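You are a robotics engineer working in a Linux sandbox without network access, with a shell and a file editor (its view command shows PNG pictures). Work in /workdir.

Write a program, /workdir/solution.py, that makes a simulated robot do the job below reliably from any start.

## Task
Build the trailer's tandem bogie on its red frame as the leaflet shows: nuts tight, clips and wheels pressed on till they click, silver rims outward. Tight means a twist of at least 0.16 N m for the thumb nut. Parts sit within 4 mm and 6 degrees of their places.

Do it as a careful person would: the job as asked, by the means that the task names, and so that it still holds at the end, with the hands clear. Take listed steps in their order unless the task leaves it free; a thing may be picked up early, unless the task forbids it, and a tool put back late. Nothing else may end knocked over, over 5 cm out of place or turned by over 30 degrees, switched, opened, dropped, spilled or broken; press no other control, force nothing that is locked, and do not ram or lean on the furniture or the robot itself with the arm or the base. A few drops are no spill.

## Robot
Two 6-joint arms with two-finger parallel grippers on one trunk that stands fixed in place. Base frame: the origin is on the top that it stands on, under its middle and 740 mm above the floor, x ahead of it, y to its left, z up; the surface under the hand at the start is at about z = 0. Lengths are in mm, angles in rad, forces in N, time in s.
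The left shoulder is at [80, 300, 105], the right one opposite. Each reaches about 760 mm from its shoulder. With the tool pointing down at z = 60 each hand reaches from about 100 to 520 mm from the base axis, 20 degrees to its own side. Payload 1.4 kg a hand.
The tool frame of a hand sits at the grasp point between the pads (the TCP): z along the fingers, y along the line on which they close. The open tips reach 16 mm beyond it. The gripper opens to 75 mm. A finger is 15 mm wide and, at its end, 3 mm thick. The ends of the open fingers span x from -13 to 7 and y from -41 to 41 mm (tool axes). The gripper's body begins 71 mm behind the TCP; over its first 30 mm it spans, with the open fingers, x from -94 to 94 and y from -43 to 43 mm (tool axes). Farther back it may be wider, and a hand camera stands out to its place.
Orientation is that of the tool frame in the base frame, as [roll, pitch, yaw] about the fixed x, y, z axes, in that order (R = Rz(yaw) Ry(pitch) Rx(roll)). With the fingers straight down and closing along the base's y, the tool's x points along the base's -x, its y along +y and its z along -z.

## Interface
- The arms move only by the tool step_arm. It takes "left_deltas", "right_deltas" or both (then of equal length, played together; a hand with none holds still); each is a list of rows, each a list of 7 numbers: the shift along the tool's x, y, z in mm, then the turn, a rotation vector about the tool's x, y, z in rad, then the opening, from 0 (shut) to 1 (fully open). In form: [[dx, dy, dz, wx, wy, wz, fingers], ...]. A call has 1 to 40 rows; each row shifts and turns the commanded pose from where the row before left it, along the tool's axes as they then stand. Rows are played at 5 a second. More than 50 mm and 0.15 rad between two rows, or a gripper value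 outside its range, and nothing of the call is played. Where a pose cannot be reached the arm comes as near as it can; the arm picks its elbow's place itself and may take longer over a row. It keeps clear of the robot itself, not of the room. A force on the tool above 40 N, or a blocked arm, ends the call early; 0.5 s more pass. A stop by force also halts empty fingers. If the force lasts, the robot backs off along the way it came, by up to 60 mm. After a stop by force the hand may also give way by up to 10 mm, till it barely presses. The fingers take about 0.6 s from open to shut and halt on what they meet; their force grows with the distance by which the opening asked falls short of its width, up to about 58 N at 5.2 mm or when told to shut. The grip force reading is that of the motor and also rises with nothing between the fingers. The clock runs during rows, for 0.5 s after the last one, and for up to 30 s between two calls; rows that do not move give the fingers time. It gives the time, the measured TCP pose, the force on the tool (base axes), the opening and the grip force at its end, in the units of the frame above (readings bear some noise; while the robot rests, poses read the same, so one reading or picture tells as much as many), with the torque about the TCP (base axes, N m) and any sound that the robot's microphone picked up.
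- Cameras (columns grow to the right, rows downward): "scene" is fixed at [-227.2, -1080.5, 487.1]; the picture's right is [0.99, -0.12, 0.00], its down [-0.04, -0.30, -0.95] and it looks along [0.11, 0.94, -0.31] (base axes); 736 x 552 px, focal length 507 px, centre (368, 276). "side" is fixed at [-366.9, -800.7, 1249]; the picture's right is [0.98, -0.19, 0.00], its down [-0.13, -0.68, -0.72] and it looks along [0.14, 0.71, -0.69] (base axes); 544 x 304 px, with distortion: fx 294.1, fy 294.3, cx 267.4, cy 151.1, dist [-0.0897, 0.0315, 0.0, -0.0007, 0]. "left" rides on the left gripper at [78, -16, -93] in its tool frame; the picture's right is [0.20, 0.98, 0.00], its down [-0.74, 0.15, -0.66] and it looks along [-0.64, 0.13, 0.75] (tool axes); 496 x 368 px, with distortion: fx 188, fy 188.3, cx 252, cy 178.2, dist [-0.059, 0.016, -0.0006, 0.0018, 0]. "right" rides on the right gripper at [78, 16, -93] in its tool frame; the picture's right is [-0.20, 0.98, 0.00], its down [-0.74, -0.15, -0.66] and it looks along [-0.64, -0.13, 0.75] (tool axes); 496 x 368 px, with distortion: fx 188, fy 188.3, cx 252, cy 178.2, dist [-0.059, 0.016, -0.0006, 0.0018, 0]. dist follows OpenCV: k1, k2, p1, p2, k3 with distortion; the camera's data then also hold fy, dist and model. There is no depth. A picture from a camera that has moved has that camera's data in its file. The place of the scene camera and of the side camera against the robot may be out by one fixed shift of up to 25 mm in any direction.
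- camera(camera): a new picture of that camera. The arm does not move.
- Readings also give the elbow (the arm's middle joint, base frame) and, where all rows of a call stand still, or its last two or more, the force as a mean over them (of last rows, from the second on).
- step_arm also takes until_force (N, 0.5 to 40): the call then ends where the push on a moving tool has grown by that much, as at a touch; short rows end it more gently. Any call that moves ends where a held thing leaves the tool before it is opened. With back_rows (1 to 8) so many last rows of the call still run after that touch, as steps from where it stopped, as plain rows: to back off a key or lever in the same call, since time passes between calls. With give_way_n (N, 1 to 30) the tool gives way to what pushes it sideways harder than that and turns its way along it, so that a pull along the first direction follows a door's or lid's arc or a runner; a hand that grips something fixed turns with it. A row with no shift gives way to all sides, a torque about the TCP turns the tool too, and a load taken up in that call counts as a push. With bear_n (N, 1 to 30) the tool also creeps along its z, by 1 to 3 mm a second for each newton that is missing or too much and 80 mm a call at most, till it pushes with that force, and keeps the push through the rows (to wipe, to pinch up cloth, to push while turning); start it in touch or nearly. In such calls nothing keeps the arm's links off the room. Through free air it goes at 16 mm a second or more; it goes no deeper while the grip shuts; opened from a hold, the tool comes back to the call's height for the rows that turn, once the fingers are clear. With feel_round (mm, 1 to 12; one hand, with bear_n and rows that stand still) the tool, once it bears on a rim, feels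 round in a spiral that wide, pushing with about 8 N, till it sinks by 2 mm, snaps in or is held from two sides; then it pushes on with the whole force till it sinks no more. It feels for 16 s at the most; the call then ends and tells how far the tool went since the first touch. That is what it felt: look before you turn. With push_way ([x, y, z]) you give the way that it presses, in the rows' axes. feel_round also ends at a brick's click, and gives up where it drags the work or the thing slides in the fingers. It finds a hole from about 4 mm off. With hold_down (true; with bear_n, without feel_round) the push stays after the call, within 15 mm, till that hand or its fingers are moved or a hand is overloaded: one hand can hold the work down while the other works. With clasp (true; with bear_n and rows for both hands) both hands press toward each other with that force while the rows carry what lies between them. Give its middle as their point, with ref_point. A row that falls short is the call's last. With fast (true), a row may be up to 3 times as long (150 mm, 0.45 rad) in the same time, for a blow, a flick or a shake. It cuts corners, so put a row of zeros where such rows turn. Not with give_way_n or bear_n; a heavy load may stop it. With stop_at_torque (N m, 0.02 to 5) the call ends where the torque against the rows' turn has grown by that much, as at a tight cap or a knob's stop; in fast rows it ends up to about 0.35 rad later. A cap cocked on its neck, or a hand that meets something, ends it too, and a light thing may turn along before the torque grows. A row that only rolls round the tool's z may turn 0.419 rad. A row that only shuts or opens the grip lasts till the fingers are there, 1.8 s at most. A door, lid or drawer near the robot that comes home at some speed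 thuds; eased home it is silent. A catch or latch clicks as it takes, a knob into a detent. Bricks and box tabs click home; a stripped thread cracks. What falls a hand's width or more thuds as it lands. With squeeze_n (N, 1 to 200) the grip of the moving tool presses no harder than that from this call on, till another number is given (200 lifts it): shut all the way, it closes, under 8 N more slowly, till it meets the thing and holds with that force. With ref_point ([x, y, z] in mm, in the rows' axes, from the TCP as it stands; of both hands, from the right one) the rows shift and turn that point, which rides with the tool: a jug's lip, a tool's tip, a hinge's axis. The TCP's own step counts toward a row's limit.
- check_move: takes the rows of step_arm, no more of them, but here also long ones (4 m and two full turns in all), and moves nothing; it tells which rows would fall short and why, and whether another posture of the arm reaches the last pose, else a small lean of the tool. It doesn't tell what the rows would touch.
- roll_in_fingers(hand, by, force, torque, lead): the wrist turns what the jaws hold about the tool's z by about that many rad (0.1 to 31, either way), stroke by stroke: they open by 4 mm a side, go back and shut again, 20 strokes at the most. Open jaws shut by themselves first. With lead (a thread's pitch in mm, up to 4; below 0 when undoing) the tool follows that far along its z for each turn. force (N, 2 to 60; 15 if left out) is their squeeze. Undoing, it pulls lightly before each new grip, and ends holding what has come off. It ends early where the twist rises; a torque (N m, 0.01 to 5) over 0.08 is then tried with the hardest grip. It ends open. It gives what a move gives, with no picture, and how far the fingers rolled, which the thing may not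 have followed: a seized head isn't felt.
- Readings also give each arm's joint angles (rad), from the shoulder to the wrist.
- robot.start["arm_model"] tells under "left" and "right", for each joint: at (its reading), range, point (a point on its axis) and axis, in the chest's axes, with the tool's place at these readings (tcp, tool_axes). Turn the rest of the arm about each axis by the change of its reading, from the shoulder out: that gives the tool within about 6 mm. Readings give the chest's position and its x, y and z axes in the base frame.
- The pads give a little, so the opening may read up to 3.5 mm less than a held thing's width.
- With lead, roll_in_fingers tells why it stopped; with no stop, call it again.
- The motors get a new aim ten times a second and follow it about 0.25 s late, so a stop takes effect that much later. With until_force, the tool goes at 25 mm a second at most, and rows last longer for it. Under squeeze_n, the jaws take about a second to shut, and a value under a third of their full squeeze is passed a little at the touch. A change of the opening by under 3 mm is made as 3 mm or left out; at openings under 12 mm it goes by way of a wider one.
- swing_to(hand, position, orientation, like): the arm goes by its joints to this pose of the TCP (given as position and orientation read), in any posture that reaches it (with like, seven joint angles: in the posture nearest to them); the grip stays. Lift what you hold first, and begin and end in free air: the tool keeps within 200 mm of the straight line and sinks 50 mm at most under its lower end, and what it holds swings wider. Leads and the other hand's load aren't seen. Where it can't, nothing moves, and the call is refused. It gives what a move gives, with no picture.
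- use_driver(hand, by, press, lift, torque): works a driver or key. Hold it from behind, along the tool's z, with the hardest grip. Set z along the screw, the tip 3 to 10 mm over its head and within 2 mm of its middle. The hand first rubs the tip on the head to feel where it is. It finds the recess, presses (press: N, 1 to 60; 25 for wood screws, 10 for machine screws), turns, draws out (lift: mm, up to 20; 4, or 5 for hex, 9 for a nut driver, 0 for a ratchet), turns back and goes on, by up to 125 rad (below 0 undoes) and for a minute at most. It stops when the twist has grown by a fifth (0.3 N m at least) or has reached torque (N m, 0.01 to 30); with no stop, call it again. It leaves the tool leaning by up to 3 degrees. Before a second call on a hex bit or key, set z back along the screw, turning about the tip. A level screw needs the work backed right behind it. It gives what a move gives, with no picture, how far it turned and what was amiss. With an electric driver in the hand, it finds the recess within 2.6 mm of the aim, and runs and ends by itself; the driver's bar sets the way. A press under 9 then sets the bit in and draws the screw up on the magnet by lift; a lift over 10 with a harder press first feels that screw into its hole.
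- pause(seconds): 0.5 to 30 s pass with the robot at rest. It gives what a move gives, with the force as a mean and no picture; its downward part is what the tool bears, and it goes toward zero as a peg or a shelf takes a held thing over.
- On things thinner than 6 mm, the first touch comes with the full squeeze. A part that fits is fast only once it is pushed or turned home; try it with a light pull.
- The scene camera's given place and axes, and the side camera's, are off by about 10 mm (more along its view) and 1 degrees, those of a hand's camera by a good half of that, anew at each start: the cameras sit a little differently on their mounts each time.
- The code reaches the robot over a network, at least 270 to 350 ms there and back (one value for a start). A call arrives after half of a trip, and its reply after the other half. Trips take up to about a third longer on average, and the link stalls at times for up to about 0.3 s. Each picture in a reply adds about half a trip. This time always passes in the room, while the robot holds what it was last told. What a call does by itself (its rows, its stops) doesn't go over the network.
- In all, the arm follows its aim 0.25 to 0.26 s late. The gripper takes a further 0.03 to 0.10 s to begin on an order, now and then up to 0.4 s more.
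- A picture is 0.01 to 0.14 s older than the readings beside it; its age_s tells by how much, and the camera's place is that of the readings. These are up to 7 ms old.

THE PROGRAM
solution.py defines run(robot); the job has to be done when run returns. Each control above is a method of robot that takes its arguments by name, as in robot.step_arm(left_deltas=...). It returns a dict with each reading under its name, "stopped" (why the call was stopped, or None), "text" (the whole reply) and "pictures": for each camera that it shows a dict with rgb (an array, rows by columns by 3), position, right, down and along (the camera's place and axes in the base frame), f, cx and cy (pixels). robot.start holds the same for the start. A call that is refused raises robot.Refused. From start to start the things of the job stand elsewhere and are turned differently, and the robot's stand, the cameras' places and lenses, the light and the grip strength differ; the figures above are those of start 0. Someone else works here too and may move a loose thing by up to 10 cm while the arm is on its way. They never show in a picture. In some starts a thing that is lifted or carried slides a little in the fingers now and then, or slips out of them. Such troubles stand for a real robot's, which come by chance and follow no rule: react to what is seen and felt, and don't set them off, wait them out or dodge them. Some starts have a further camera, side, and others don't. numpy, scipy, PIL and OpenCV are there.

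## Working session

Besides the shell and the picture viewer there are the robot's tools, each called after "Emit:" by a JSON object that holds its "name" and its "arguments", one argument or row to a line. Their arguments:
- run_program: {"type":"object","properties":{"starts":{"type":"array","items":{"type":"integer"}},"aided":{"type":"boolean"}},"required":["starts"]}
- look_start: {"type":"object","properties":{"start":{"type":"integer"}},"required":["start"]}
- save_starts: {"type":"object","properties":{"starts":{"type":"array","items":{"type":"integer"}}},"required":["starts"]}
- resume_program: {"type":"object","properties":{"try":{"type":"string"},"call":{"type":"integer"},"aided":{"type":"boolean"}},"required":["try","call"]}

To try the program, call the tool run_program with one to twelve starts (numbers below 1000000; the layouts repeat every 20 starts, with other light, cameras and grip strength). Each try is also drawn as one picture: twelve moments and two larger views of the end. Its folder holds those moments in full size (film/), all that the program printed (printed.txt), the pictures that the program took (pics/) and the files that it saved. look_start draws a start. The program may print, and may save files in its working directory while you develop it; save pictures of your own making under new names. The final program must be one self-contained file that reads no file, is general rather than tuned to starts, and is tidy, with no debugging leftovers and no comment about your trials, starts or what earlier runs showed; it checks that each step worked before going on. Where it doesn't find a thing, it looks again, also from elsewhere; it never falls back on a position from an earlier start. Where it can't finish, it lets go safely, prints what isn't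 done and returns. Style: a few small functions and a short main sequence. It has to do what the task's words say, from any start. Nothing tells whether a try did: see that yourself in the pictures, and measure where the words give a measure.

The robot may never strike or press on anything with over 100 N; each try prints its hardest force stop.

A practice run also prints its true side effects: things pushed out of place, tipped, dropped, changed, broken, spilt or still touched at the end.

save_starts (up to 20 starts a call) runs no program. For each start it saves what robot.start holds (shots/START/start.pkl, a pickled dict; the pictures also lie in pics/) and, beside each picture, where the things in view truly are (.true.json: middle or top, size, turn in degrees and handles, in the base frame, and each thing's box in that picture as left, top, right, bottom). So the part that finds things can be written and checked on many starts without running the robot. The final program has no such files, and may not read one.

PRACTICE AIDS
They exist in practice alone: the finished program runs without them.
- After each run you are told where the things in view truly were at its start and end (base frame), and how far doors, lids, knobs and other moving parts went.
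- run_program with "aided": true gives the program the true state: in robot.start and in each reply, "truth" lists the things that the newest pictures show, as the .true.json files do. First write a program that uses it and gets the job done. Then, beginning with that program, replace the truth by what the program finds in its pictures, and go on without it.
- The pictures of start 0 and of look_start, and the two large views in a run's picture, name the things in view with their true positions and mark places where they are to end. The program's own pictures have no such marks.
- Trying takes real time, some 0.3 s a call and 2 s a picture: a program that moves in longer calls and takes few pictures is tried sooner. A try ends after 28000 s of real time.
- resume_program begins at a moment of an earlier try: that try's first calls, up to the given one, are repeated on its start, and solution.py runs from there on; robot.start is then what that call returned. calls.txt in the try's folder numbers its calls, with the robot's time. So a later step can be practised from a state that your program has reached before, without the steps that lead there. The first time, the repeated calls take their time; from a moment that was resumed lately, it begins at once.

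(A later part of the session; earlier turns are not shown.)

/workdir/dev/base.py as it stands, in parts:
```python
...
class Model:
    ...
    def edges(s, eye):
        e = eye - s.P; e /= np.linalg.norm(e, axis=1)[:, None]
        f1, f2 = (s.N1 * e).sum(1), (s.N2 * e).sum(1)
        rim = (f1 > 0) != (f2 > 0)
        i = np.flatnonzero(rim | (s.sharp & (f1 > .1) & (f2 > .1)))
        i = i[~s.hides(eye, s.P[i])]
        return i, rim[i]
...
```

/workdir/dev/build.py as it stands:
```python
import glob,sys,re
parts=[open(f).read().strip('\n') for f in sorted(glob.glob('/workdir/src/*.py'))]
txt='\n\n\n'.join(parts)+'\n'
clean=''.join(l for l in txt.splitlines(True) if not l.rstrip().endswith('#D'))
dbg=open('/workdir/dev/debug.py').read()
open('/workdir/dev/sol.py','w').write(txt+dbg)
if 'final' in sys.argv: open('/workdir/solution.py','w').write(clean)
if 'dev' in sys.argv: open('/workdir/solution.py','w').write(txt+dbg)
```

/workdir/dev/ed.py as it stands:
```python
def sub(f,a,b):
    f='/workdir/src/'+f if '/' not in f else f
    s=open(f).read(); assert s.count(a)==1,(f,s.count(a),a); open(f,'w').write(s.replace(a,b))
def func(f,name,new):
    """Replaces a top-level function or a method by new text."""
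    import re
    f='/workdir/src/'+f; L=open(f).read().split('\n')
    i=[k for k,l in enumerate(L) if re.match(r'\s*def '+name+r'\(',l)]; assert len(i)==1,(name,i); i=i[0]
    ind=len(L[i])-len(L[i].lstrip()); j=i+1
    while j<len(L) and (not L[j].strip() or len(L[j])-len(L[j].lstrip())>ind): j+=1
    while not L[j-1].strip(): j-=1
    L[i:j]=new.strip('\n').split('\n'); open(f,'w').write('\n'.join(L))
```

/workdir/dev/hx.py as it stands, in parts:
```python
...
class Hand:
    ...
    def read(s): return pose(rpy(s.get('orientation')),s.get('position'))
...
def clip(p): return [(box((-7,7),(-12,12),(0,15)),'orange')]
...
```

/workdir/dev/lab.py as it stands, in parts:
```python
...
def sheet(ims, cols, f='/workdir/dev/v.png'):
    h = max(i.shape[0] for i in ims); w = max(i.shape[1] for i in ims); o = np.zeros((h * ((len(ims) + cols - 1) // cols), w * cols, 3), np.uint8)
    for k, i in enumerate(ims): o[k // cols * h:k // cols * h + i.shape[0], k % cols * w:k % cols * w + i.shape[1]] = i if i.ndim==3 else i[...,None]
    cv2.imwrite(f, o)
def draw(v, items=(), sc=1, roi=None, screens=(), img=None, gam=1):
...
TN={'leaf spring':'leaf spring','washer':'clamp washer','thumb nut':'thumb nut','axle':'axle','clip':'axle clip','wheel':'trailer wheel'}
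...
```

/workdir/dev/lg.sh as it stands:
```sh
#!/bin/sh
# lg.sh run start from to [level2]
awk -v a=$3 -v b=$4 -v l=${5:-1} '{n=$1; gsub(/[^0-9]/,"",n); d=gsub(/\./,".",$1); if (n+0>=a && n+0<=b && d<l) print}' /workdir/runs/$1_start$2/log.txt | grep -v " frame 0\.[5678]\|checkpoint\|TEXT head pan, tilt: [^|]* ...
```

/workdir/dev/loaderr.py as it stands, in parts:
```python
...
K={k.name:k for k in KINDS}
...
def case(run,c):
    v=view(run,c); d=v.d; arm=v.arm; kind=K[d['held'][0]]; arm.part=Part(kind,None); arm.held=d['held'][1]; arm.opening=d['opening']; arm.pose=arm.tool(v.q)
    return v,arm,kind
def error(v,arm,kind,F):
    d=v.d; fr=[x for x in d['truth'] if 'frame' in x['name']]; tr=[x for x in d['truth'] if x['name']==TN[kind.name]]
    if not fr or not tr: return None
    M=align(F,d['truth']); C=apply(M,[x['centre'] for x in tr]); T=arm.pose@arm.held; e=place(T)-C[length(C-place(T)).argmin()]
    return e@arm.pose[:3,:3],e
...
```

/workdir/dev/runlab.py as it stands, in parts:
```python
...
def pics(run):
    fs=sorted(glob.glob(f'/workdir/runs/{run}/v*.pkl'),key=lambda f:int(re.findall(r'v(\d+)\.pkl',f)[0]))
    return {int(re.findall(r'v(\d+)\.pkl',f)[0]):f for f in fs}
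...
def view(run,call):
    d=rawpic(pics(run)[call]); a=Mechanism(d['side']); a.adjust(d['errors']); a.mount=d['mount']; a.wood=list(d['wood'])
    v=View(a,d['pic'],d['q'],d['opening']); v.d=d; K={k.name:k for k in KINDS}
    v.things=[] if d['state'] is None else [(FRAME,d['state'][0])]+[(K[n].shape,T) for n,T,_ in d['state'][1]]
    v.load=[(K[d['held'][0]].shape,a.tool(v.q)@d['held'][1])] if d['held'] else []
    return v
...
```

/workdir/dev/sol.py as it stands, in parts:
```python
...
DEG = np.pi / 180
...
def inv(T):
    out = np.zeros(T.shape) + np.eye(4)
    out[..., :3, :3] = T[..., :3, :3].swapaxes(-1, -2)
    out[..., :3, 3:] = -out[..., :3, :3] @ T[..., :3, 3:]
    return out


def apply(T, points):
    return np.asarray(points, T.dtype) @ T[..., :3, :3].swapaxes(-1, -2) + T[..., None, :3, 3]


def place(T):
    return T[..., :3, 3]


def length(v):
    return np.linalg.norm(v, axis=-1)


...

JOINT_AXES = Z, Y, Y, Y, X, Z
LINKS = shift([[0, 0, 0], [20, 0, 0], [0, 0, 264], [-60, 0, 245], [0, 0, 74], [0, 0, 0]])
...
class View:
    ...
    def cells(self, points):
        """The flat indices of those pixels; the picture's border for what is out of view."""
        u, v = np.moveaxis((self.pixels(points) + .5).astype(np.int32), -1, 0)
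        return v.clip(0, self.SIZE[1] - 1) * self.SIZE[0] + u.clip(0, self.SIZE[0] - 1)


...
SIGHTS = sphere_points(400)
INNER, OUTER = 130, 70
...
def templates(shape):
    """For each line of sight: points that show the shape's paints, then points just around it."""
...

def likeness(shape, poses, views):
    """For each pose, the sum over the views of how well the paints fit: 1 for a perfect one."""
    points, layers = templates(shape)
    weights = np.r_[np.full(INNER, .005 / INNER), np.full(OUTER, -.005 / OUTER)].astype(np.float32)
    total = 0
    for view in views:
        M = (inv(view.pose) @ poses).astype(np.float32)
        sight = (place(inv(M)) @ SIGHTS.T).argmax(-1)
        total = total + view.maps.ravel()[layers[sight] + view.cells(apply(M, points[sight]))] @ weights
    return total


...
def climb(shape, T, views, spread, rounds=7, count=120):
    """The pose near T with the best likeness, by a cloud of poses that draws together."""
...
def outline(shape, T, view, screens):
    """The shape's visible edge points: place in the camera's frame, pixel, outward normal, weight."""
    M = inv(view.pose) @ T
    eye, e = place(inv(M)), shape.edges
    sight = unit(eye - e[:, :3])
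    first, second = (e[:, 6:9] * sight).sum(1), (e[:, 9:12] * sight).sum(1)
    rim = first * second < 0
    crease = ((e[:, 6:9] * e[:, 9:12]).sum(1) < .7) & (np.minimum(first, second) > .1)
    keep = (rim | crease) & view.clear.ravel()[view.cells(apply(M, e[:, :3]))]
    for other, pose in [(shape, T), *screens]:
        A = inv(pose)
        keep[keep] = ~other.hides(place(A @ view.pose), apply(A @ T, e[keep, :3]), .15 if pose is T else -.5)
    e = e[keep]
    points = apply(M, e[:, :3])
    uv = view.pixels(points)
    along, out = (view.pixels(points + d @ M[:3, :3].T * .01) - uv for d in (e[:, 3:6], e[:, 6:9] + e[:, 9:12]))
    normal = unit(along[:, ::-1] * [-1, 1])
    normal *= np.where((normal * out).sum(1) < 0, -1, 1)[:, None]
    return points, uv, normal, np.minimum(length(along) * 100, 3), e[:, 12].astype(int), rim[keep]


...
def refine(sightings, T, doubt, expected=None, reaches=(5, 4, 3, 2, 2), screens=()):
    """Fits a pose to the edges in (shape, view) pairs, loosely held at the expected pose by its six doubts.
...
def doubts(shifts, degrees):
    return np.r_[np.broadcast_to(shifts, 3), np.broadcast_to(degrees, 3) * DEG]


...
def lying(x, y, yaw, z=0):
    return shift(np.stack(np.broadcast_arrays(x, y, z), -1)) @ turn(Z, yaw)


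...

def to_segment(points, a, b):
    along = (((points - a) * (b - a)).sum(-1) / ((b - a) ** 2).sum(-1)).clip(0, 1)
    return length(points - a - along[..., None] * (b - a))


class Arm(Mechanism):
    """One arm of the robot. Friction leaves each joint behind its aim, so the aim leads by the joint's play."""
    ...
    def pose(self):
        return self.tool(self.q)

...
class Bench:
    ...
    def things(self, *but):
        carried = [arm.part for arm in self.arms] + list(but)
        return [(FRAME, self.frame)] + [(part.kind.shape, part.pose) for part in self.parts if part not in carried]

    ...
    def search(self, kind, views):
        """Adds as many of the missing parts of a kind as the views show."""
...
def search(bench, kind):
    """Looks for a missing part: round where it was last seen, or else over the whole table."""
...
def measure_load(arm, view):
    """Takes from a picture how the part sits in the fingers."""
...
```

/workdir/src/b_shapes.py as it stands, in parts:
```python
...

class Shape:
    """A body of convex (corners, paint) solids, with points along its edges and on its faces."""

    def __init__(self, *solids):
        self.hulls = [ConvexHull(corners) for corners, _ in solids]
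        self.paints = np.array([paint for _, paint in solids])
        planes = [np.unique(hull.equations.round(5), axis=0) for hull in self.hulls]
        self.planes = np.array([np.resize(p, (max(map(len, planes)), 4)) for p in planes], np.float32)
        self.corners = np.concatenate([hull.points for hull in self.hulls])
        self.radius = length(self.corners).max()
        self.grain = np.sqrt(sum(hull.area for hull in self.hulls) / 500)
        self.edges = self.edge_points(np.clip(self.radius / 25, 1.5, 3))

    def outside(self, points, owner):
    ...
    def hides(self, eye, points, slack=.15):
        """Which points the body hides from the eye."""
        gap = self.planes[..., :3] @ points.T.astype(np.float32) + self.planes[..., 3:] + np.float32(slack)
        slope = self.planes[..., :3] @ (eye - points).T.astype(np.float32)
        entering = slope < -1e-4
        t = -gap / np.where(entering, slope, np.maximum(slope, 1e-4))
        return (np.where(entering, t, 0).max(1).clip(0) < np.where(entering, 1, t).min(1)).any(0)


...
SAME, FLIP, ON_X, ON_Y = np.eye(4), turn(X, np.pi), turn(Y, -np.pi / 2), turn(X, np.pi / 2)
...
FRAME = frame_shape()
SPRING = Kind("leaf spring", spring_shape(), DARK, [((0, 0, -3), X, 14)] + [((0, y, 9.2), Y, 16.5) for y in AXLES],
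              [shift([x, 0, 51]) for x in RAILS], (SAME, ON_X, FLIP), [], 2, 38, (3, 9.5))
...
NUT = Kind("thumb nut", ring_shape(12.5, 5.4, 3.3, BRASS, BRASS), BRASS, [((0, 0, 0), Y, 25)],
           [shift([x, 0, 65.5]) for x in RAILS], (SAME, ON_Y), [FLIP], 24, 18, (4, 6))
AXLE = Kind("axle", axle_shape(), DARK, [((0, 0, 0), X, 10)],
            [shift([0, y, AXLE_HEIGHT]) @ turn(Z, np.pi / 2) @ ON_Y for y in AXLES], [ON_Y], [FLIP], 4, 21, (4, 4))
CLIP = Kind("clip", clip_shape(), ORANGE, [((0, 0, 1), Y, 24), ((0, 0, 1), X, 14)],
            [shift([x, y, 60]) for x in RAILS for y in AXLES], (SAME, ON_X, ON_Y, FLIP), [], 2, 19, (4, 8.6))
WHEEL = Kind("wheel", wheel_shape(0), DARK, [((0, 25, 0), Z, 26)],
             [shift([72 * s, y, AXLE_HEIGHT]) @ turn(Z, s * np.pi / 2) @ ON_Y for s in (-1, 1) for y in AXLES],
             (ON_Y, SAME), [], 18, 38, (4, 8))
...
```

View /workdir/dev/v.png

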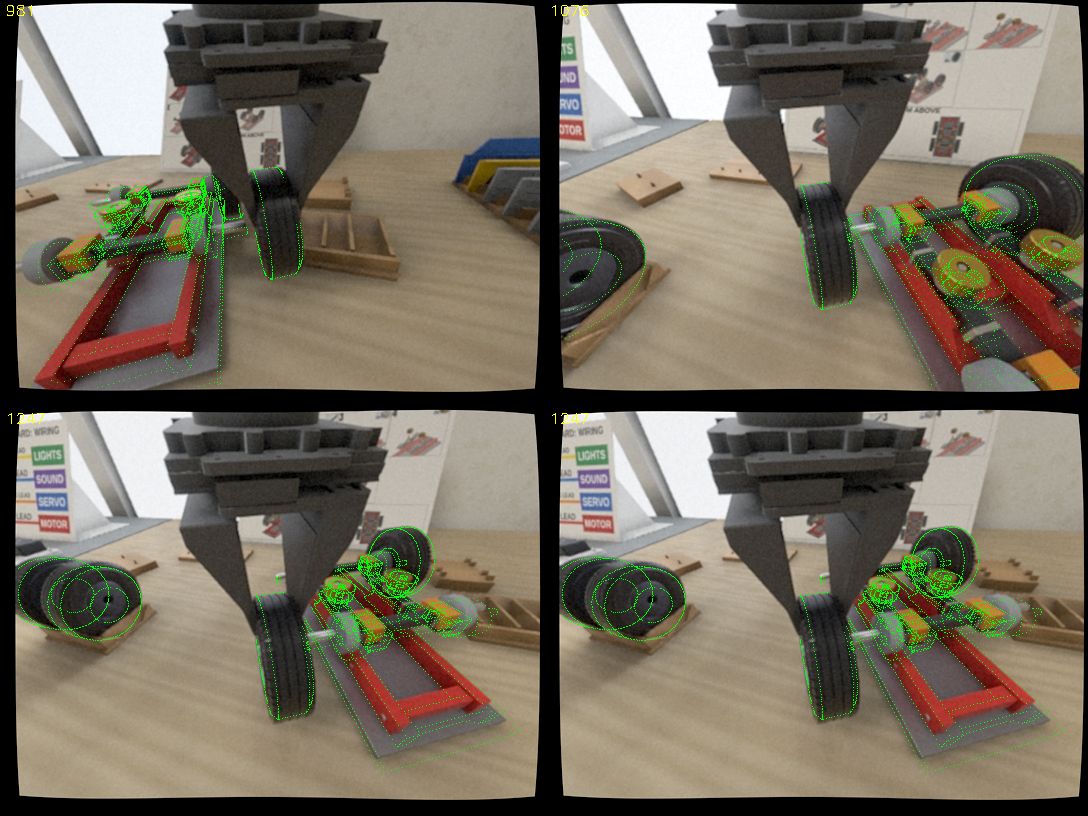

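```bash
cd /workdir/dev; export OMP_NUM_THREADS=1; cat lab.py; python - <<'E'
from runlab import *
ims=[]
for run,c in (('033_start3',830),('033_start3',932),('033_start1',965),('033_start1',1434)):
    v=view(run,c)
    ims.append(draw(v,v.things[:1]+v.load,sc=2,roi=(272,250,272,200),gam=.6))
sheet(ims,2)
E
```

```text
import sys,time,pickle,glob; sys.path.insert(0,'/workdir/dev')
from sol import *
import sol
np.set_printoptions(precision=2, suppress=True, linewidth=200)
def sheet(ims, cols, f='/workdir/dev/v.png'):
    h = max(i.shape[0] for i in ims); w = max(i.shape[1] for i in ims); o = np.zeros((h * ((len(ims) + cols - 1) // cols), w * cols, 3), np.uint8)
    for k, i in enumerate(ims): o[k // cols * h:k // cols * h + i.shape[0], k % cols * w:k % cols * w + i.shape[1]] = i if i.ndim==3 else i[...,None]
    cv2.imwrite(f, o)
def draw(v, items=(), sc=1, roi=None, screens=(), img=None, gam=1):
    im = v.rgb[:, :, ::-1] if img is None else img
    if gam!=1: im=(255*(im/255)**gam).astype(np.uint8)
    im = cv2.resize(im, None, fx=sc, fy=sc, interpolation=cv2.INTER_CUBIC); U=[]
    for m, T in items:
        uv = outline(m, T, v, screens)[1]; U.append(v.pixels(place(inv(v.pose)@T)))
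        for p in uv: cv2.circle(im, tuple(int(round(x)) for x in (p + .5) * sc - .5), 1 if sc>7 else 0, (0, 255, 0), -1)
    if roi is not None:
        c = U[0] if len(roi) == 2 else roi[2:]
        im = cv2.getRectSubPix(im, (int(roi[0] * sc), int(roi[1] * sc)), tuple(float(int(x * sc)) for x in c))
    return im[::-1, ::-1].copy()
def oldlog(path):
    L=pickle.load(open(path,'rb')); arms={s:Mechanism(s) for s in('left','right')}
    V=[View(arms[e[1]],e[3],arms[e[1]].read_joints(e[4])[1],e[4][e[1]+'_opening']) for e in L if e[0]=='pic']
    for v,e in zip(V,[e for e in L if e[0]=='pic']): v.tag=e[2]
    return arms,V,L[-1][1]
STARTS=[0,2,5,6,8,11,14,15,18]
def survey(s):
    import os
    arms,V,truth=oldlog(f'/workdir/runs/007_start{s}/log.pkl'); A=list(arms.values()); f=f'/workdir/dev/cal{s}.pkl'
    if not os.path.exists(f):
        F=calibrate(A,V); pickle.dump(([(a.errors,a.mount) for a in A],F),open(f,'wb'))
    cal,F=pickle.load(open(f,'rb'))
    for a,(e,m) in zip(A,cal): a.adjust(e); a.mount=m
    for v in V: v.develop()
    return A,V,F,truth
def painted(v):
    col=np.array([[0,0,255],[0,0,0],[255,128,0],[255,255,255],[0,255,255],[0,128,255]],float); im=np.full(v.rgb.shape,(60,110,60),float)
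    for k in (2,0,1,3,4,5):
        w=((v.maps[k]+100.)/200*v.clear)[...,None]; im=im*(1-w)+w*col[k]
    return im.astype(np.uint8)
def align(F,truth):
    tr=[x for x in truth if 'frame' in x['name']][0]; c=[F@turn(Z,k*np.pi)@inv(lying(*tr['centre'][:2],tr['yaw']*DEG)) for k in(0,1)]
    return max(c,key=lambda T:T[0,0])
TN={'leaf spring':'leaf spring','washer':'clamp washer','thumb nut':'thumb nut','axle':'axle','clip':'axle clip','wheel':'trailer wheel'}
def tilt(T): return round(np.degrees(np.arccos(np.clip(T[2,2],-1,1))))
```

View /workdir/dev/v.png

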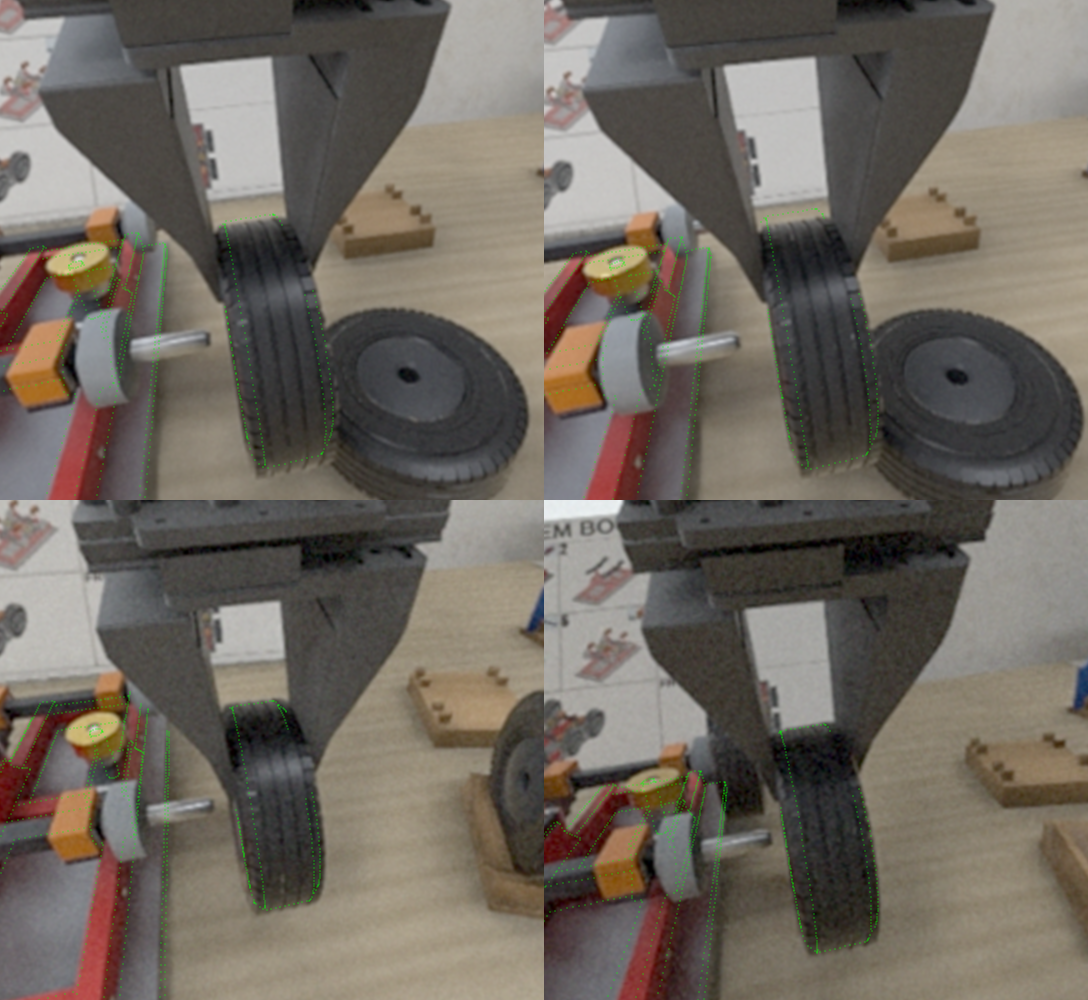

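```bash
cd /workdir/dev; export OMP_NUM_THREADS=1; python - <<'E'
from runlab import *
for run in ('033_start1','033_start3','033_start4','033_start7'):
    P=pics(run); seen={}
    for c in list(P)[-25:]:
        tr=pickle.load(open(P[c],'rb'))['truth'] or []
        fr=[x for x in tr if 'frame' in x['name']]
        if not fr: continue
        F=lying(*fr[0]['centre'][:2],fr[0]['yaw']*DEG)
        for t in tr:
            p=apply(inv(F),[t['centre']])[0]
            if t['name'] in TN.values() and abs(p[0])<95 and abs(p[1])<70: seen[(t['name'],int(p[0]>15)-int(p[0]<-15),int(p[1]>15)-int(p[1]<-15))]=(p.round(1).tolist(),round((t['yaw']-fr[0]['yaw']+45)%90-45,1))
    print(run,fr[0] if run.endswith('1') else '')
    for k in sorted(seen): print('  ',k[0],*seen[k],end=';')
    print()
E
```

```text
033_start1 {'name': 'bogie frame', 'centre': [370.0, -70.0, 35.0], 'size': [110.0, 250.0, 70.0], 'yaw': -90.0, 'tilt': 0, 'foot_top_z': [0.0, 70.0]}
   axle [-2.0, -52.0, 57.0] 1.0;   axle [1.0, 51.0, 57.0] 1.0;   axle clip [-33.0, -53.0, 60.0] 0.0;   axle clip [-34.0, 51.0, 60.0] 0.0;   axle clip [33.0, -52.0, 60.0] 0.0;   axle clip [34.0, 52.0, 60.0] -1.0;   clamp washer [-35.0, 0.0, 56.0] 36.0;   clamp washer [33.0, 0.0, 56.0] 40.0;   leaf spring [-34.0, -1.0, 51.0] 1.0;   leaf spring [34.0, 0.0, 51.0] 0.0;   thumb nut [-34.0, 0.0, 65.0] 0.0;   thumb nut [34.0, 0.0, 65.0] -13.0;   trailer wheel [-74.0, -53.0, 57.0] 1.0;   trailer wheel [-71.0, 50.0, 57.0] 1.0;   trailer wheel [70.0, -52.0, 57.0] 1.0;   trailer wheel [73.0, 53.0, 57.0] 1.0;
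033_start3 
   axle [1.3, -52.1, 57.0] 0.0;   axle [1.7, 52.0, 57.0] 0.0;   axle clip [-33.7, -51.3, 60.0] 0.0;   axle clip [-33.3, 52.8, 60.0] -1.0;   axle clip [33.8, 52.3, 60.0] 0.0;   clamp washer [-34.1, -0.2, 56.0] -37.0;   clamp washer [33.1, 0.3, 56.0] -12.0;   leaf spring [-34.0, 0.8, 51.0] 0.0;   leaf spring [34.1, 0.2, 51.0] 0.0;   thumb nut [-34.1, -0.2, 65.0] 22.0;   thumb nut [34.1, 0.2, 65.0] 2.0;   trailer wheel [-70.8, -51.4, 57.0] 0.0;   trailer wheel [-70.3, 52.8, 57.0] 0.0;   trailer wheel [73.3, -52.9, 57.0] 0.0;
033_start4 
   axle [-1.7, -51.9, 57.0] 0.0;   axle [-1.8, 51.4, 57.0] -1.0;   axle clip [-33.9, -51.2, 60.0] 0.0;   axle clip [34.0, -52.1, 60.0] -1.0;   axle clip [33.5, 52.5, 60.0] 0.0;   clamp washer [-33.5, 0.3, 56.0] 38.0;   clamp washer [33.5, -0.3, 56.0] 2.0;   leaf spring [-34.4, 0.7, 51.0] 0.0;   leaf spring [33.5, -0.3, 51.0] 0.0;   thumb nut [-33.5, 0.3, 65.0] 19.0;   thumb nut [33.5, -0.3, 65.0] 16.0;   trailer wheel [-73.3, -51.3, 57.0] -1.0;
033_start7 
   axle [1.7, -52.0, 57.0] 0.0;   axle [2.3, 52.2, 57.0] 0.0;   axle clip [-33.3, -51.8, 60.0] 0.0;   axle clip [-33.8, 52.3, 60.0] 0.0;   axle clip [33.8, -52.3, 60.0] 1.0;   axle clip [36.3, 53.0, 81.0] 0.0;   clamp washer [-33.0, -1.7, 56.0] 24.0;   clamp washer [35.1, -0.2, 56.0] -24.0;   leaf spring [-34.1, 0.2, 51.0] 0.0;   leaf spring [34.1, -0.2, 51.0] 0.0;   thumb nut [-34.0, -0.8, 65.0] 37.0;   thumb nut [34.1, -0.2, 65.0] -13.0;
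```

```bash
cd /workdir/dev; export OMP_NUM_THREADS=1; python - <<'E'
from ed import *
sub('b_shapes','''class Shape:
    """A body of convex (corners, paint) solids, with points along its edges and on its faces."""

    def __init__(self, *solids):
''','''class Shape:
    """A body of convex (corners, paint) solids, with points along its edges and on its faces."""

    def __init__(self, *solids):
        self.members = [(self, np.eye(4))]
''')
sub('b_shapes','''        gap = self.planes[..., :3] @ points.T.astype(np.float32) + self.planes[..., 3:] + np.float32(slack)
        slope = self.planes[..., :3] @ (eye - points).T.astype(np.float32)
        entering = slope < -1e-4
        t = -gap / np.where(entering, slope, np.maximum(slope, 1e-4))
        return (np.where(entering, t, 0).max(1).clip(0) < np.where(entering, 1, t).min(1)).any(0)
''','''        hidden = to_segment(np.zeros(3), eye, points) < self.radius + 3
        points = points[hidden]
        gap = self.planes[..., :3] @ points.T.astype(np.float32) + self.planes[..., 3:] + np.float32(slack)
        slope = self.planes[..., :3] @ (eye - points).T.astype(np.float32)
        entering = slope < -1e-4
        t = -gap / np.where(entering, slope, np.maximum(slope, 1e-4))
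        hidden[hidden] = (np.where(entering, t, 0).max(1).clip(0) < np.where(entering, 1, t).min(1)).any(0)
        return hidden


class Assembly:
    """Shapes at fixed poses to one another, to be fitted as one."""

    def __init__(self, members):
        self.members = members
        self.edges = np.concatenate([shape.edges for shape, _ in members])
        poses = np.concatenate([np.broadcast_to(T, (len(shape.edges), 4, 4)) for shape, T in members])
        self.edges[:, :12] = (self.edges[:, :12].reshape(-1, 4, 3) @ poses[:, :3, :3].swapaxes(1, 2)).reshape(-1, 12)
        self.edges[:, :3] += place(poses)

    def hides(self, eye, points, slack):
        return np.any([shape.hides(apply(inv(T), [eye])[0], apply(inv(T), points), slack) for shape, T in self.members], 0)
''')
sub('g_motion','''def to_segment(points, a, b):
    along = (((points - a) * (b - a)).sum(-1) / ((b - a) ** 2).sum(-1)).clip(0, 1)
    return length(points - a - along[..., None] * (b - a))


''','')
sub('a_geometry','''JOINT_AXES = ''','''def to_segment(points, a, b):
    along = (((points - a) * (b - a)).sum(-1) / ((b - a) ** 2).sum(-1)).clip(0, 1)
    return length(points - a - along[..., None] * (b - a))


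JOINT_AXES = ''')
func('c_vision','likeness','''def likeness(shape, poses, views):
    """For each pose, the sum over the views of how well the paints fit: 1 for a perfect one."""
    weights = np.r_[np.full(INNER, .005 / INNER), np.full(OUTER, -.005 / OUTER)].astype(np.float32)
    total = 0
    for view, (member, offset) in itertools.product(views, shape.members):
        points, layers = templates(member)
        M = (inv(view.pose) @ poses @ offset).astype(np.float32)
        sight = (place(inv(M)) @ SIGHTS.T).argmax(-1)
        total = total + view.maps.ravel()[layers[sight] + view.cells(apply(M, points[sight]))] @ weights * member.grain
    return total / sum(member.grain for member, _ in shape.members)
''')
sub('c_vision','.sum(1) < .7) &','.sum(1) < .6) &')
E
python build.py
cat > fr.py <<'E'
from loaderr import *
import time
sol.LEVEL=0
def assembly(v,kinds):
    F=v.d['state'][0]
    return Assembly([(FRAME,SAME)]+[(K[n].shape,K[n].seats[s]) for n,T,s in v.d['state'][1] if s is not None and K[n] in kinds])
cases=[('033_start1',c) for c in (965,985,1128,1207,1232,1362,1434,1461)]+[('033_start3',c) for c in (830,871,932,984,1041,1107)]+[('033_start4',c) for c in (816,884,905,926,942,981,1076,1186,1247,1343,1403,1576)]
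for run,c in cases:
    v,arm,kind=case(run,c); F0=v.d['state'][0]; h0=arm.held
    for _ in range(3): measure_load(arm,v)
    load=[(kind.shape,arm.pose@arm.held)]; out=[]
    A=assembly(v,(NUT,CLIP,AXLE,WHEEL,SPRING)); B=assembly(v,(NUT,CLIP))
    t=time.time()
    for name,S,start,dd in (('F',FRAME,0,1),('A',A,0,1),('Ac',A,1,1),('Acl',A,1,3)):
        T=climb(B,F0,[v],doubts((5,5,2),(0,0,2)),6,64) if start else F0
        F,share,H=refine([(S,v)],T,doubts((3*dd,3*dd,1.2*dd),(.3*dd,.3*dd,1.5)),F0,(7,5,3,2,2) if not start else (4,3,2,2),load+(v.things[1:] if S is FRAME else []))
        e=error(v,arm,kind,F); out.append(f"{name} {e[0].round(1)} {share:.2f}")
    print(run[-6:],c,place(arm.held).round(1),*out,round(time.time()-t,1),flush=True)
E
python fr.py | sed 's/  */ /g; s/\[ /[/g'
```

```text
Traceback (most recent call last):
  File "<stdin>", line 2, in <module>
  File "/workdir/dev/ed.py", line 3, in sub
    s=open(f).read(); assert s.count(a)==1,(f,s.count(a),a); open(f,'w').write(s.replace(a,b))
      ~~~~^^^
FileNotFoundError: [Errno 2] No such file or directory: '/workdir/src/b_shapes'
Traceback (most recent call last):
  File "/workdir/dev/fr.py", line 12, in <module>
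    A=assembly(v,(NUT,CLIP,AXLE,WHEEL,SPRING)); B=assembly(v,(NUT,CLIP))
  File "/workdir/dev/fr.py", line 6, in assembly
    return Assembly([(FRAME,SAME)]+[(K[n].shape,K[n].seats[s]) for n,T,s in v.d['state'][1] if s is not None and K[n] in kinds])
           ^^^^^^^^
NameError: name 'Assembly' is not defined. Did you mean: 'assembly'?
```

```bash
cd /workdir/dev; export OMP_NUM_THREADS=1; cat ed.py; cat > ed.py <<'E'
import re,glob
def path(f): return glob.glob(f'/workdir/src/{f[0]}_*.py')[0]
def sub(f,a,b):
    f=path(f); s=open(f).read(); assert s.count(a)==1,(f,s.count(a),a); open(f,'w').write(s.replace(a,b))
def func(f,name,new):
    f=path(f); s=open(f).read(); m=re.search(rf'^( *)def {name}\(',s,re.M); assert m,name
    e=re.search(rf'\n\n(?: {{0,{len(m[1])}}}\S|\n)|\n*\Z',s[m.end():])
    open(f,'w').write(s[:m.start()]+new.rstrip('\n')+s[m.end()+e.start():])
E
python - <<'E'
from ed import *
sub('b_shapes','''    def __init__(self, *solids):
''','''    def __init__(self, *solids):
        self.members = [(self, np.eye(4))]
''')
sub('b_shapes','''        gap = self.planes[..., :3] @ points.T.astype(np.float32) + self.planes[..., 3:] + np.float32(slack)
        slope = self.planes[..., :3] @ (eye - points).T.astype(np.float32)
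        entering = slope < -1e-4
        t = -gap / np.where(entering, slope, np.maximum(slope, 1e-4))
        return (np.where(entering, t, 0).max(1).clip(0) < np.where(entering, 1, t).min(1)).any(0)
''','''        hidden = to_segment(np.zeros(3), eye, points) < self.radius + 3
        points = points[hidden]
        gap = self.planes[..., :3] @ points.T.astype(np.float32) + self.planes[..., 3:] + np.float32(slack)
        slope = self.planes[..., :3] @ (eye - points).T.astype(np.float32)
        entering = slope < -1e-4
        t = -gap / np.where(entering, slope, np.maximum(slope, 1e-4))
        hidden[hidden] = (np.where(entering, t, 0).max(1).clip(0) < np.where(entering, 1, t).min(1)).any(0)
        return hidden


class Assembly:
    """Shapes at fixed poses to one another, to be fitted as one."""

    def __init__(self, members):
        self.members = members
        self.edges = np.concatenate([shape.edges for shape, _ in members])
        poses = np.concatenate([np.broadcast_to(T, (len(shape.edges), 4, 4)) for shape, T in members])
        self.edges[:, :12] = (self.edges[:, :12].reshape(-1, 4, 3) @ poses[:, :3, :3].swapaxes(1, 2)).reshape(-1, 12)
        self.edges[:, :3] += place(poses)

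    def hides(self, eye, points, slack):
        return np.any([shape.hides(apply(inv(T), [eye])[0], apply(inv(T), points), slack) for shape, T in self.members], 0)
''')
sub('g_motion','''def to_segment(points, a, b):
    along = (((points - a) * (b - a)).sum(-1) / ((b - a) ** 2).sum(-1)).clip(0, 1)
    return length(points - a - along[..., None] * (b - a))


''','')
sub('a_geometry','''JOINT_AXES = ''','''def to_segment(points, a, b):
    along = (((points - a) * (b - a)).sum(-1) / ((b - a) ** 2).sum(-1)).clip(0, 1)
    return length(points - a - along[..., None] * (b - a))


JOINT_AXES = ''')
func('c_vision','likeness','''def likeness(shape, poses, views):
    """For each pose, the sum over the views of how well the paints fit: 1 for a perfect one."""
    weights = np.r_[np.full(INNER, .005 / INNER), np.full(OUTER, -.005 / OUTER)].astype(np.float32)
    total = 0
    for view, (member, offset) in itertools.product(views, shape.members):
        points, layers = templates(member)
        M = (inv(view.pose) @ poses @ offset).astype(np.float32)
        sight = (place(inv(M)) @ SIGHTS.T).argmax(-1)
        total = total + view.maps.ravel()[layers[sight] + view.cells(apply(M, points[sight]))] @ weights * member.grain
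    return total / sum(member.grain for member, _ in shape.members)
''')
sub('c_vision','.sum(1) < .7) &','.sum(1) < .6) &')
E
python build.py; sed -n '/^def likeness/,/^def climb/p' ../src/c_vision.py | tail -12;  python fr.py | sed 's/  */ /g; s/\[ /[/g'
```

```text
def sub(f,a,b):
    f='/workdir/src/'+f if '/' not in f else f
    s=open(f).read(); assert s.count(a)==1,(f,s.count(a),a); open(f,'w').write(s.replace(a,b))
def func(f,name,new):
    """Replaces a top-level function or a method by new text."""
    import re
    f='/workdir/src/'+f; L=open(f).read().split('\n')
    i=[k for k,l in enumerate(L) if re.match(r'\s*def '+name+r'\(',l)]; assert len(i)==1,(name,i); i=i[0]
    ind=len(L[i])-len(L[i].lstrip()); j=i+1
    while j<len(L) and (not L[j].strip() or len(L[j])-len(L[j].lstrip())>ind): j+=1
    while not L[j-1].strip(): j-=1
    L[i:j]=new.strip('\n').split('\n'); open(f,'w').write('\n'.join(L))
        M = (inv(view.pose) @ poses @ offset).astype(np.float32)
        sight = (place(inv(M)) @ SIGHTS.T).argmax(-1)
        total = total + view.maps.ravel()[layers[sight] + view.cells(apply(M, points[sight]))] @ weights * member.grain
    return total / sum(member.grain for member, _ in shape.members)


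def nudge(T, x):
    """A pose shifted, and turned about its own origin, by six numbers in the outer frame's axes."""
    return shift(place(T)) @ twist(x) @ shift(-place(T)) @ T


def climb(shape, T, views, spread, rounds=7, count=120):
start1 965 [-7.7 -0.3 38.7] F [-6.4 -2.5 7.3] 0.72 A [-6.4 -2.4 7. ] 0.73 Ac [-5.7 -3.5 5.4] 0.65 Acl [-5. -3.6 4.7] 0.63 1.0
start1 985 [-6.5 -0.1 37.8] F [-6. -1.7 6.4] 0.72 A [-5.9 -1.7 6.1] 0.71 Ac [-6.4 -4.6 4.5] 0.60 Acl [-5.9 -3.9 4.5] 0.64 0.5
start1 1128 [1.4 0.2 35.1] F [0.1 -1.3 1.1] 0.63 A [0.2 -1.1 -0.3] 0.68 Ac [0.8 -1.3 -0.7] 0.67 Acl [1.3 -1.6 -1.5] 0.62 0.3
start1 1207 [1.6 -0.2 37.3] F [-0.4 1. -2.7] 0.66 A [-0.3 1. 0.3] 0.57 Ac [1.5 0.8 -2.2] 0.62 Acl [1.2 1.4 -2.6] 0.61 0.6
start1 1232 [1.7 -0.3 36.7] F [0. 0.1 -2. ] 0.70 A [0.2 -0. -1. ] 0.65 Ac [1.8 2.6 -3.7] 0.53 Acl [1.7 2.3 -3.2] 0.55 0.6
start1 1362 [4.3 -0.3 35.9] F [0.3 -0.2 -0.4] 0.67 A [-0.5 0.2 -1.1] 0.67 Ac [2.3 1.6 -2.7] 0.50 Acl [2.7 1.4 -2.7] 0.47 0.4
start1 1434 [13.1 0.3 33.2] F [-1.2 -1.6 2.6] 0.39 A [-0.9 -1.9 2.2] 0.47 Ac [-0.5 -1.1 -2.6] 0.39 Acl [0.2 0.1 -3.3] 0.37 0.6
start1 1461 [13.1 0.2 33.2] F [-0.1 -0.7 0.3] 0.60 A [0.2 -0.7 1. ] 0.62 Ac [-0.9 -1.7 -2.2] 0.37 Acl [-0.1 -2. -3.4] 0.39 0.6
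start3 830 [6.5 0.5 42.2] F [-6. -0.8 6.3] 0.69 A [-8.4 -0.6 8.5] 0.58 Ac [-4. -1.7 3.9] 0.56 Acl [-4.7 -1.2 5.4] 0.65 0.4
start3 871 [11.8 0.5 31.5] F [-1.2 -1.1 -4.9] 0.74 A [-0.6 -1.2 -4.3] 0.72 Ac [-0.2 -1.5 -5.7] 0.67 Acl [-0.4 -1.4 -5.8] 0.66 0.4
start3 932 [10.9 0.5 30. ] F [-2.5 -1. -6.4] 0.71 A [-2.1 -0.9 -5.3] 0.71 Ac [-0.7 -2.1 -9.3] 0.45 Acl [-1.6 -1.5 -7.8] 0.55 0.5
start3 984 [-6.1 0.3 34.6] F [-1.2 -0.2 1.4] 0.76 A [-0.9 -0.2 1.5] 0.75 Ac [-0.4 -1.3 0. ] 0.67 Acl [-0.3 -1.3 -0. ] 0.67 0.4
start3 1041 [1.1 0.2 35.7] F [-0.4 -0.3 -0. ] 0.76 A [-0.1 -0. 1.5] 0.68 Ac [1.2 1.1 0. ] 0.61 Acl [0.6 1.8 0.2] 0.61 0.5
start3 1107 [-2.5 -0.3 40. ] F [-3.6 1.3 5.4] 0.73 A [-3.7 1.7 4.7] 0.70 Ac [-5.7 1.1 5.4] 0.58 Acl [-5.6 1.4 5.1] 0.59 0.3
start4 816 [-4.3 -1.4 35.5] F [-0.5 -0.5 2.5] 0.70 A [-0.6 -0.9 2.9] 0.71 Ac [-1.9 -3. 1.3] 0.54 Acl [-5. -2.7 1.4] 0.46 0.3
start4 884 [-7.5 0.3 33.4] F [-1.5 -0.7 1.1] 0.42 A [-0.6 -0.6 3.1] 0.38 Ac [0.6 -1.1 -0.9] 0.69 Acl [2.8 -2.7 -3.9] 0.57 0.6
start4 905 [-7.6 0.1 33.4] F [-2. 0.3 -0.3] 0.62 A [-2.2 0.9 2.3] 0.50 Ac [0.3 -0.3 -1.4] 0.64 Acl [0.1 -0.3 -1.3] 0.65 0.6
start4 926 [-8.4 0. 33.9] F [-7.3 -2.4 -3.7] 0.33 A [-7.7 -1.7 -4.2] 0.35 Ac [2. -3.7 -5.5] 0.41 Acl [1.8 -3.9 -5.1] 0.42 0.6
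start4 942 [-8.4 0. 33.7] F [-7.6 -1.5 2.1] 0.48 A [-7.7 -2.4 -1.1] 0.40 Ac [1.2 -3.4 -3.5] 0.44 Acl [1.7 -4.5 -5.4] 0.41 0.5
start4 981 [-8.1 0.1 33.2] F [-7.5 -0.2 2.3] 0.59 A [-7.9 -0.1 2.5] 0.48 Ac [1.1 -2.6 -4.3] 0.41 Acl [0.2 -2. -3.2] 0.41 0.5
start4 1076 [10.7 -0.4 32.8] F [-7.6 -0. 3.5] 0.54 A [-6.4 0.4 3.2] 0.38 Ac [0. 1. -0.6] 0.65 Acl [0. 1.2 -0.8] 0.65 0.4
start4 1186 [10.4 -0.7 33.2] F [-7.3 -1. 1.7] 0.57 A [-6.9 -1. 1.4] 0.44 Ac [0.5 0.4 -0.9] 0.66 Acl [0.2 0. -0.8] 0.67 0.5
start4 1247 [13.1 -0.6 32.8] F [-9. -0.9 3.6] 0.52 A [-9.9 -1.3 5. ] 0.43 Ac [-2.1 0.5 1.3] 0.65 Acl [0. 4.1 -2.4] 0.48 0.5
start4 1343 [12.6 -0.5 33.4] F [-8.2 -0.9 3.4] 0.54 A [-8.6 -1. 4.2] 0.46 Ac [-1.1 0.1 1.9] 0.68 Acl [-1.3 0.4 1.9] 0.68 0.5
start4 1403 [15.7 -0.4 33.4] F [-5.8 -0.8 5.1] 0.53 A [-6.8 -0.5 4.2] 0.37 Ac [2.6 5.3 -4.4] 0.42 Acl [2.5 5.3 -4.4] 0.42 0.4
start4 1576 [12.1 0.5 39.6] F [-7.3 -0.1 11.8] 0.56 A [-7.5 -0.3 12.5] 0.50 Ac [-0.5 2. 6.3] 0.60 Acl [0.5 6.6 3.1] 0.50 0.5
```

```bash
cd /workdir/dev; export OMP_NUM_THREADS=1; W=170 ./lg.sh 033 4 800 945 1; python - <<'E'
from runlab import *
P=pics('033_start4')
for c in P:
    if 700<c<1100:
        d=pickle.load(open(P[c],'rb')); fr=[x for x in d['truth'] if 'frame' in x['name']]
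        if fr: print(c,d['side'][0],fr[0]['centre'][:2],fr[0]['yaw'],place(d['state'][0]).round(1),end=' | ')
E
```

```text
[800] inspect wheel right (339.0,-338.2,47.8 yaw -2 z [-0.03, -1.0, -0.06]) 0.49 [-2.2 0.2 5.4]
[800] shine 0.13 -0.42 0.53 (339.0,-338.2,47.8 yaw -2 z [-0.03, -1.0, -0.06])
[800] choose wheel [[60.0, 60.0, 4.7, 4.2], [1.6, 3.4, 2.2, 1.6], [0.3, 2.4, 60.0, 60.0], [0.2, 2.3, 60.0, 60.0]] stops 0
[802] hover wheel 0.61 [-0.4 -0.3 -0.1] [-0.9 0. -0.1] (329.3,-340.1,83.3 yaw 178 z [0.18, 0.06, -0.98])
[809] gripped -1.8 25.6 [-0.4 0. -0.4]
[816] load 0.29 0.33 [-0.3 -0.3 -0.3] [0.1 -0.1 -0.2] 25.6
[833] led in wheel 0 0 -2.4 [-1.3 2. -1.4] [3.9, 0.7, -1.7] (369.9,-182.6,92.5 yaw -154 z [0.15, 0.08, -0.99])
[835] pinch right 26.8 -5 13.2 (383.2,-158.9,67.9 yaw -153 z [0.07, 0.04, -1.0])
[851] TEXT head pan, tilt: [-0.073, 0.806] | heard: snap | stops so far: 2, the hardest at 42 N
[852] pinched 25 55.0 ['snap', '']
[855] SEATED wheel 0 0.57 [0.5 -0.6 -1.9] [-0.9 -0.4 -0.5]
[855] choose wheel [[60.0, 4.5, 4.1], [3.4, 2.1, 1.6], [2.2, 60.0, 60.0]] stops 0
[860] inspect wheel right (233.6,161.4,39.9 yaw 179 z [0.02, 1.0, 0.0]) 0.54 [0.9 6.8 -6.9]
[860] shine 0.0 -0.11 0.4 (233.6,161.4,39.9 yaw 179 z [0.02, 1.0, 0.0])
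[860] choose wheel [[60.0, 4.5, 4.1], [3.7, 3.4, 3.0], [2.2, 60.0, 60.0]] stops 0
[866] inspect wheel right (339.0,-282.3,49.0 yaw 0 z [0.0, -1.0, 0.0]) 0.56 [0.1 -1.3 6.6]
[866] shine 0.08 -0.2 0.2 (339.0,-282.3,49.0 yaw 0 z [0.0, -1.0, 0.0])
[866] choose wheel [[60.0, 4.5, 4.1], [3.7, 3.4, 3.0], [2.2, 60.0, 60.0]] stops 0
[869] hover wheel 0.57 [1.1 0.2 0.2] [0.5 0. 0.1] (331.4,-282.3,84.5 yaw -180 z [0.0, -0.0, -1.0])
[875] gripped -0.9 25.6 [0.3 0. -0.9]
[884] load 0.54 0.46 [-0.5 0.2 -0.2] [-0.3 0.3 -0.3] 25.6
[884] frame 0.42 [-0.6 -0.5 -0.2] [1. -0.3 -0. ]
[895] led in wheel 1 0 34.5 [15.8 -30.7 2.1] [-4.7, -0.5, 28.5] (276.8,-230.2,88.8 yaw -154 z [0.01, 0.01, -1.0])
[905] load 0.56 0.47 [-0. 0.1 -0.4] [0. 0.6 -0.3] 25.6
[916] TEXT head pan, tilt: [-0.073, 0.806] | stops so far: 3, the hardest at 42 N | stopped in row 1 (right hand): the force on the tool passed its limit at 40 N (the rea
[916] TROUBLE stopped in row 1 (right hand): the force on the tool passed its limit at 40 N (the readings are from after the stop)
[926] load 0.48 0.42 [-0.2 -0. -0.3] [0. 0.2 -0.2] 25.6
[926] frame 0.35 [-0.4 0.2 1.6] [-0.6 -1.1 0.1]
[937] led in wheel 1 0 28.6 [10.4 -22.7 -0.4] [0.6, -3.4, -1.4] (262.5,-233.0,86.1 yaw -154 z [0.34, 0.15, -0.93])
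[942] load 0.49 0.39 [-0.3 -0.1 -0. ] [0.1 -0.2 -0.2] 25.6
[942] frame 0.49 [-2.2 -1.5 2.7] [0.2 0.9 0.2]
717 r [309.0, -134.0] 117.0 [ 299.8 -135.9    1.9] | 722 l [309.0, -134.0] 117.0 [ 298.4 -135.4    1.6] | 724 l [309.0, -134.0] 117.0 [ 298.4 -135.4    1.6] | 726 l [309.0, -134.0] 117.0 [ 298.4 -135.4    1.6] | 735 l [309.0, -134.0] 117.0 [ 298.4 -135.4    1.6] | 754 l [309.0, -134.0] 117.0 [ 298.1 -135.8    1.1] | 758 r [309.0, -134.0] 117.0 [ 298.4 -135.3    1.1] | 760 r [309.0, -134.0] 117.0 [ 298.4 -135.3    1.1] | 765 r [309.0, -134.0] 117.0 [ 298.4 -135.3    1.1] | 777 r [309.0, -134.0] 117.0 [ 298.4 -135.3    1.1] | 794 r [309.0, -134.0] 117.0 [ 299.9 -136.4    0.5] | 797 r [309.0, -134.0] 117.0 [ 299.9 -136.4   -0.2] | 800 r [309.0, -134.0] 117.0 [ 299.9 -136.4   -0.2] | 802 r [309.0, -134.0] 117.0 [ 299.9 -136.4   -0.2] | 816 r [309.0, -134.0] 117.0 [ 299.9 -136.4   -0.2] | 840 r [309.0, -134.0] 117.0 [ 299.7 -137.6    1. ] | 855 r [309.0, -134.0] 117.0 [ 299.1 -136.9    0.3] | 858 r [309.0, -134.0] 117.0 [ 299.5 -136.9   -0.8] | 860 r [309.0, -134.0] 117.0 [ 299.5 -136.9   -0.8] | 863 r [309.0, -134.0] 117.0 [ 299.5 -136.9   -0.8] | 866 r [309.0, -134.0] 117.0 [ 299.5 -136.9   -0.8] | 869 r [309.0, -134.0] 117.0 [ 299.5 -136.9   -0.8] | 884 r [309.0, -134.0] 117.0 [ 299.5 -136.9   -0.8] | 905 r [309.0, -134.0] 117.0 [ 299.  -137.5   -1. ] | 926 r [309.0, -134.0] 117.0 [ 297.5 -137.2   -4.4] | 942 r [309.0, -134.0] 117.0 [ 297.2 -137.    -2.9] | 962 r [309.0, -134.0] 117.0 [ 295.  -138.5   -0.2] | 981 r [309.0, -134.0] 117.0 [ 293.9 -139.4    0.6] | 998 r [309.0, -134.0] 117.0 [ 294.2 -139.3    1. ] | 1020 r [309.0, -134.0] 117.0 [ 294.4 -139.4    0.8] | 1039 r [309.0, -134.0] 117.0 [ 294.3 -140.1    0.8] | 1053 r [309.0, -134.0] 117.0 [ 294.3 -140.1    0.8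] | 1055 r [309.0, -134.0] 117.0 [ 294.3 -140.1    0.8] | 1061 r [309.0, -134.0] 117.0 [ 294.3 -140.1    0.8] | 1076 r [309.0, -134.0] 117.0 [ 294.3 -140.1    0.8] | 1096 r [309.0, -134.0] 117.0 [ 293.6 -139.3    1.3] | 
```

```bash
cd /workdir/dev; export OMP_NUM_THREADS=1; python - <<'E'
from loaderr import *
sol.LEVEL=0
ims=[]
for run,c in (('033_start3',984),('033_start3',1041),('033_start4',1076)):
    v,arm,kind=case(run,c); L=[(kind.shape,arm.pose@arm.held)]
    ims.append(draw(v,L,sc=6,roi=(64,150),gam=.45))
sheet(ims,3)
E
```

```text
(no output)
```

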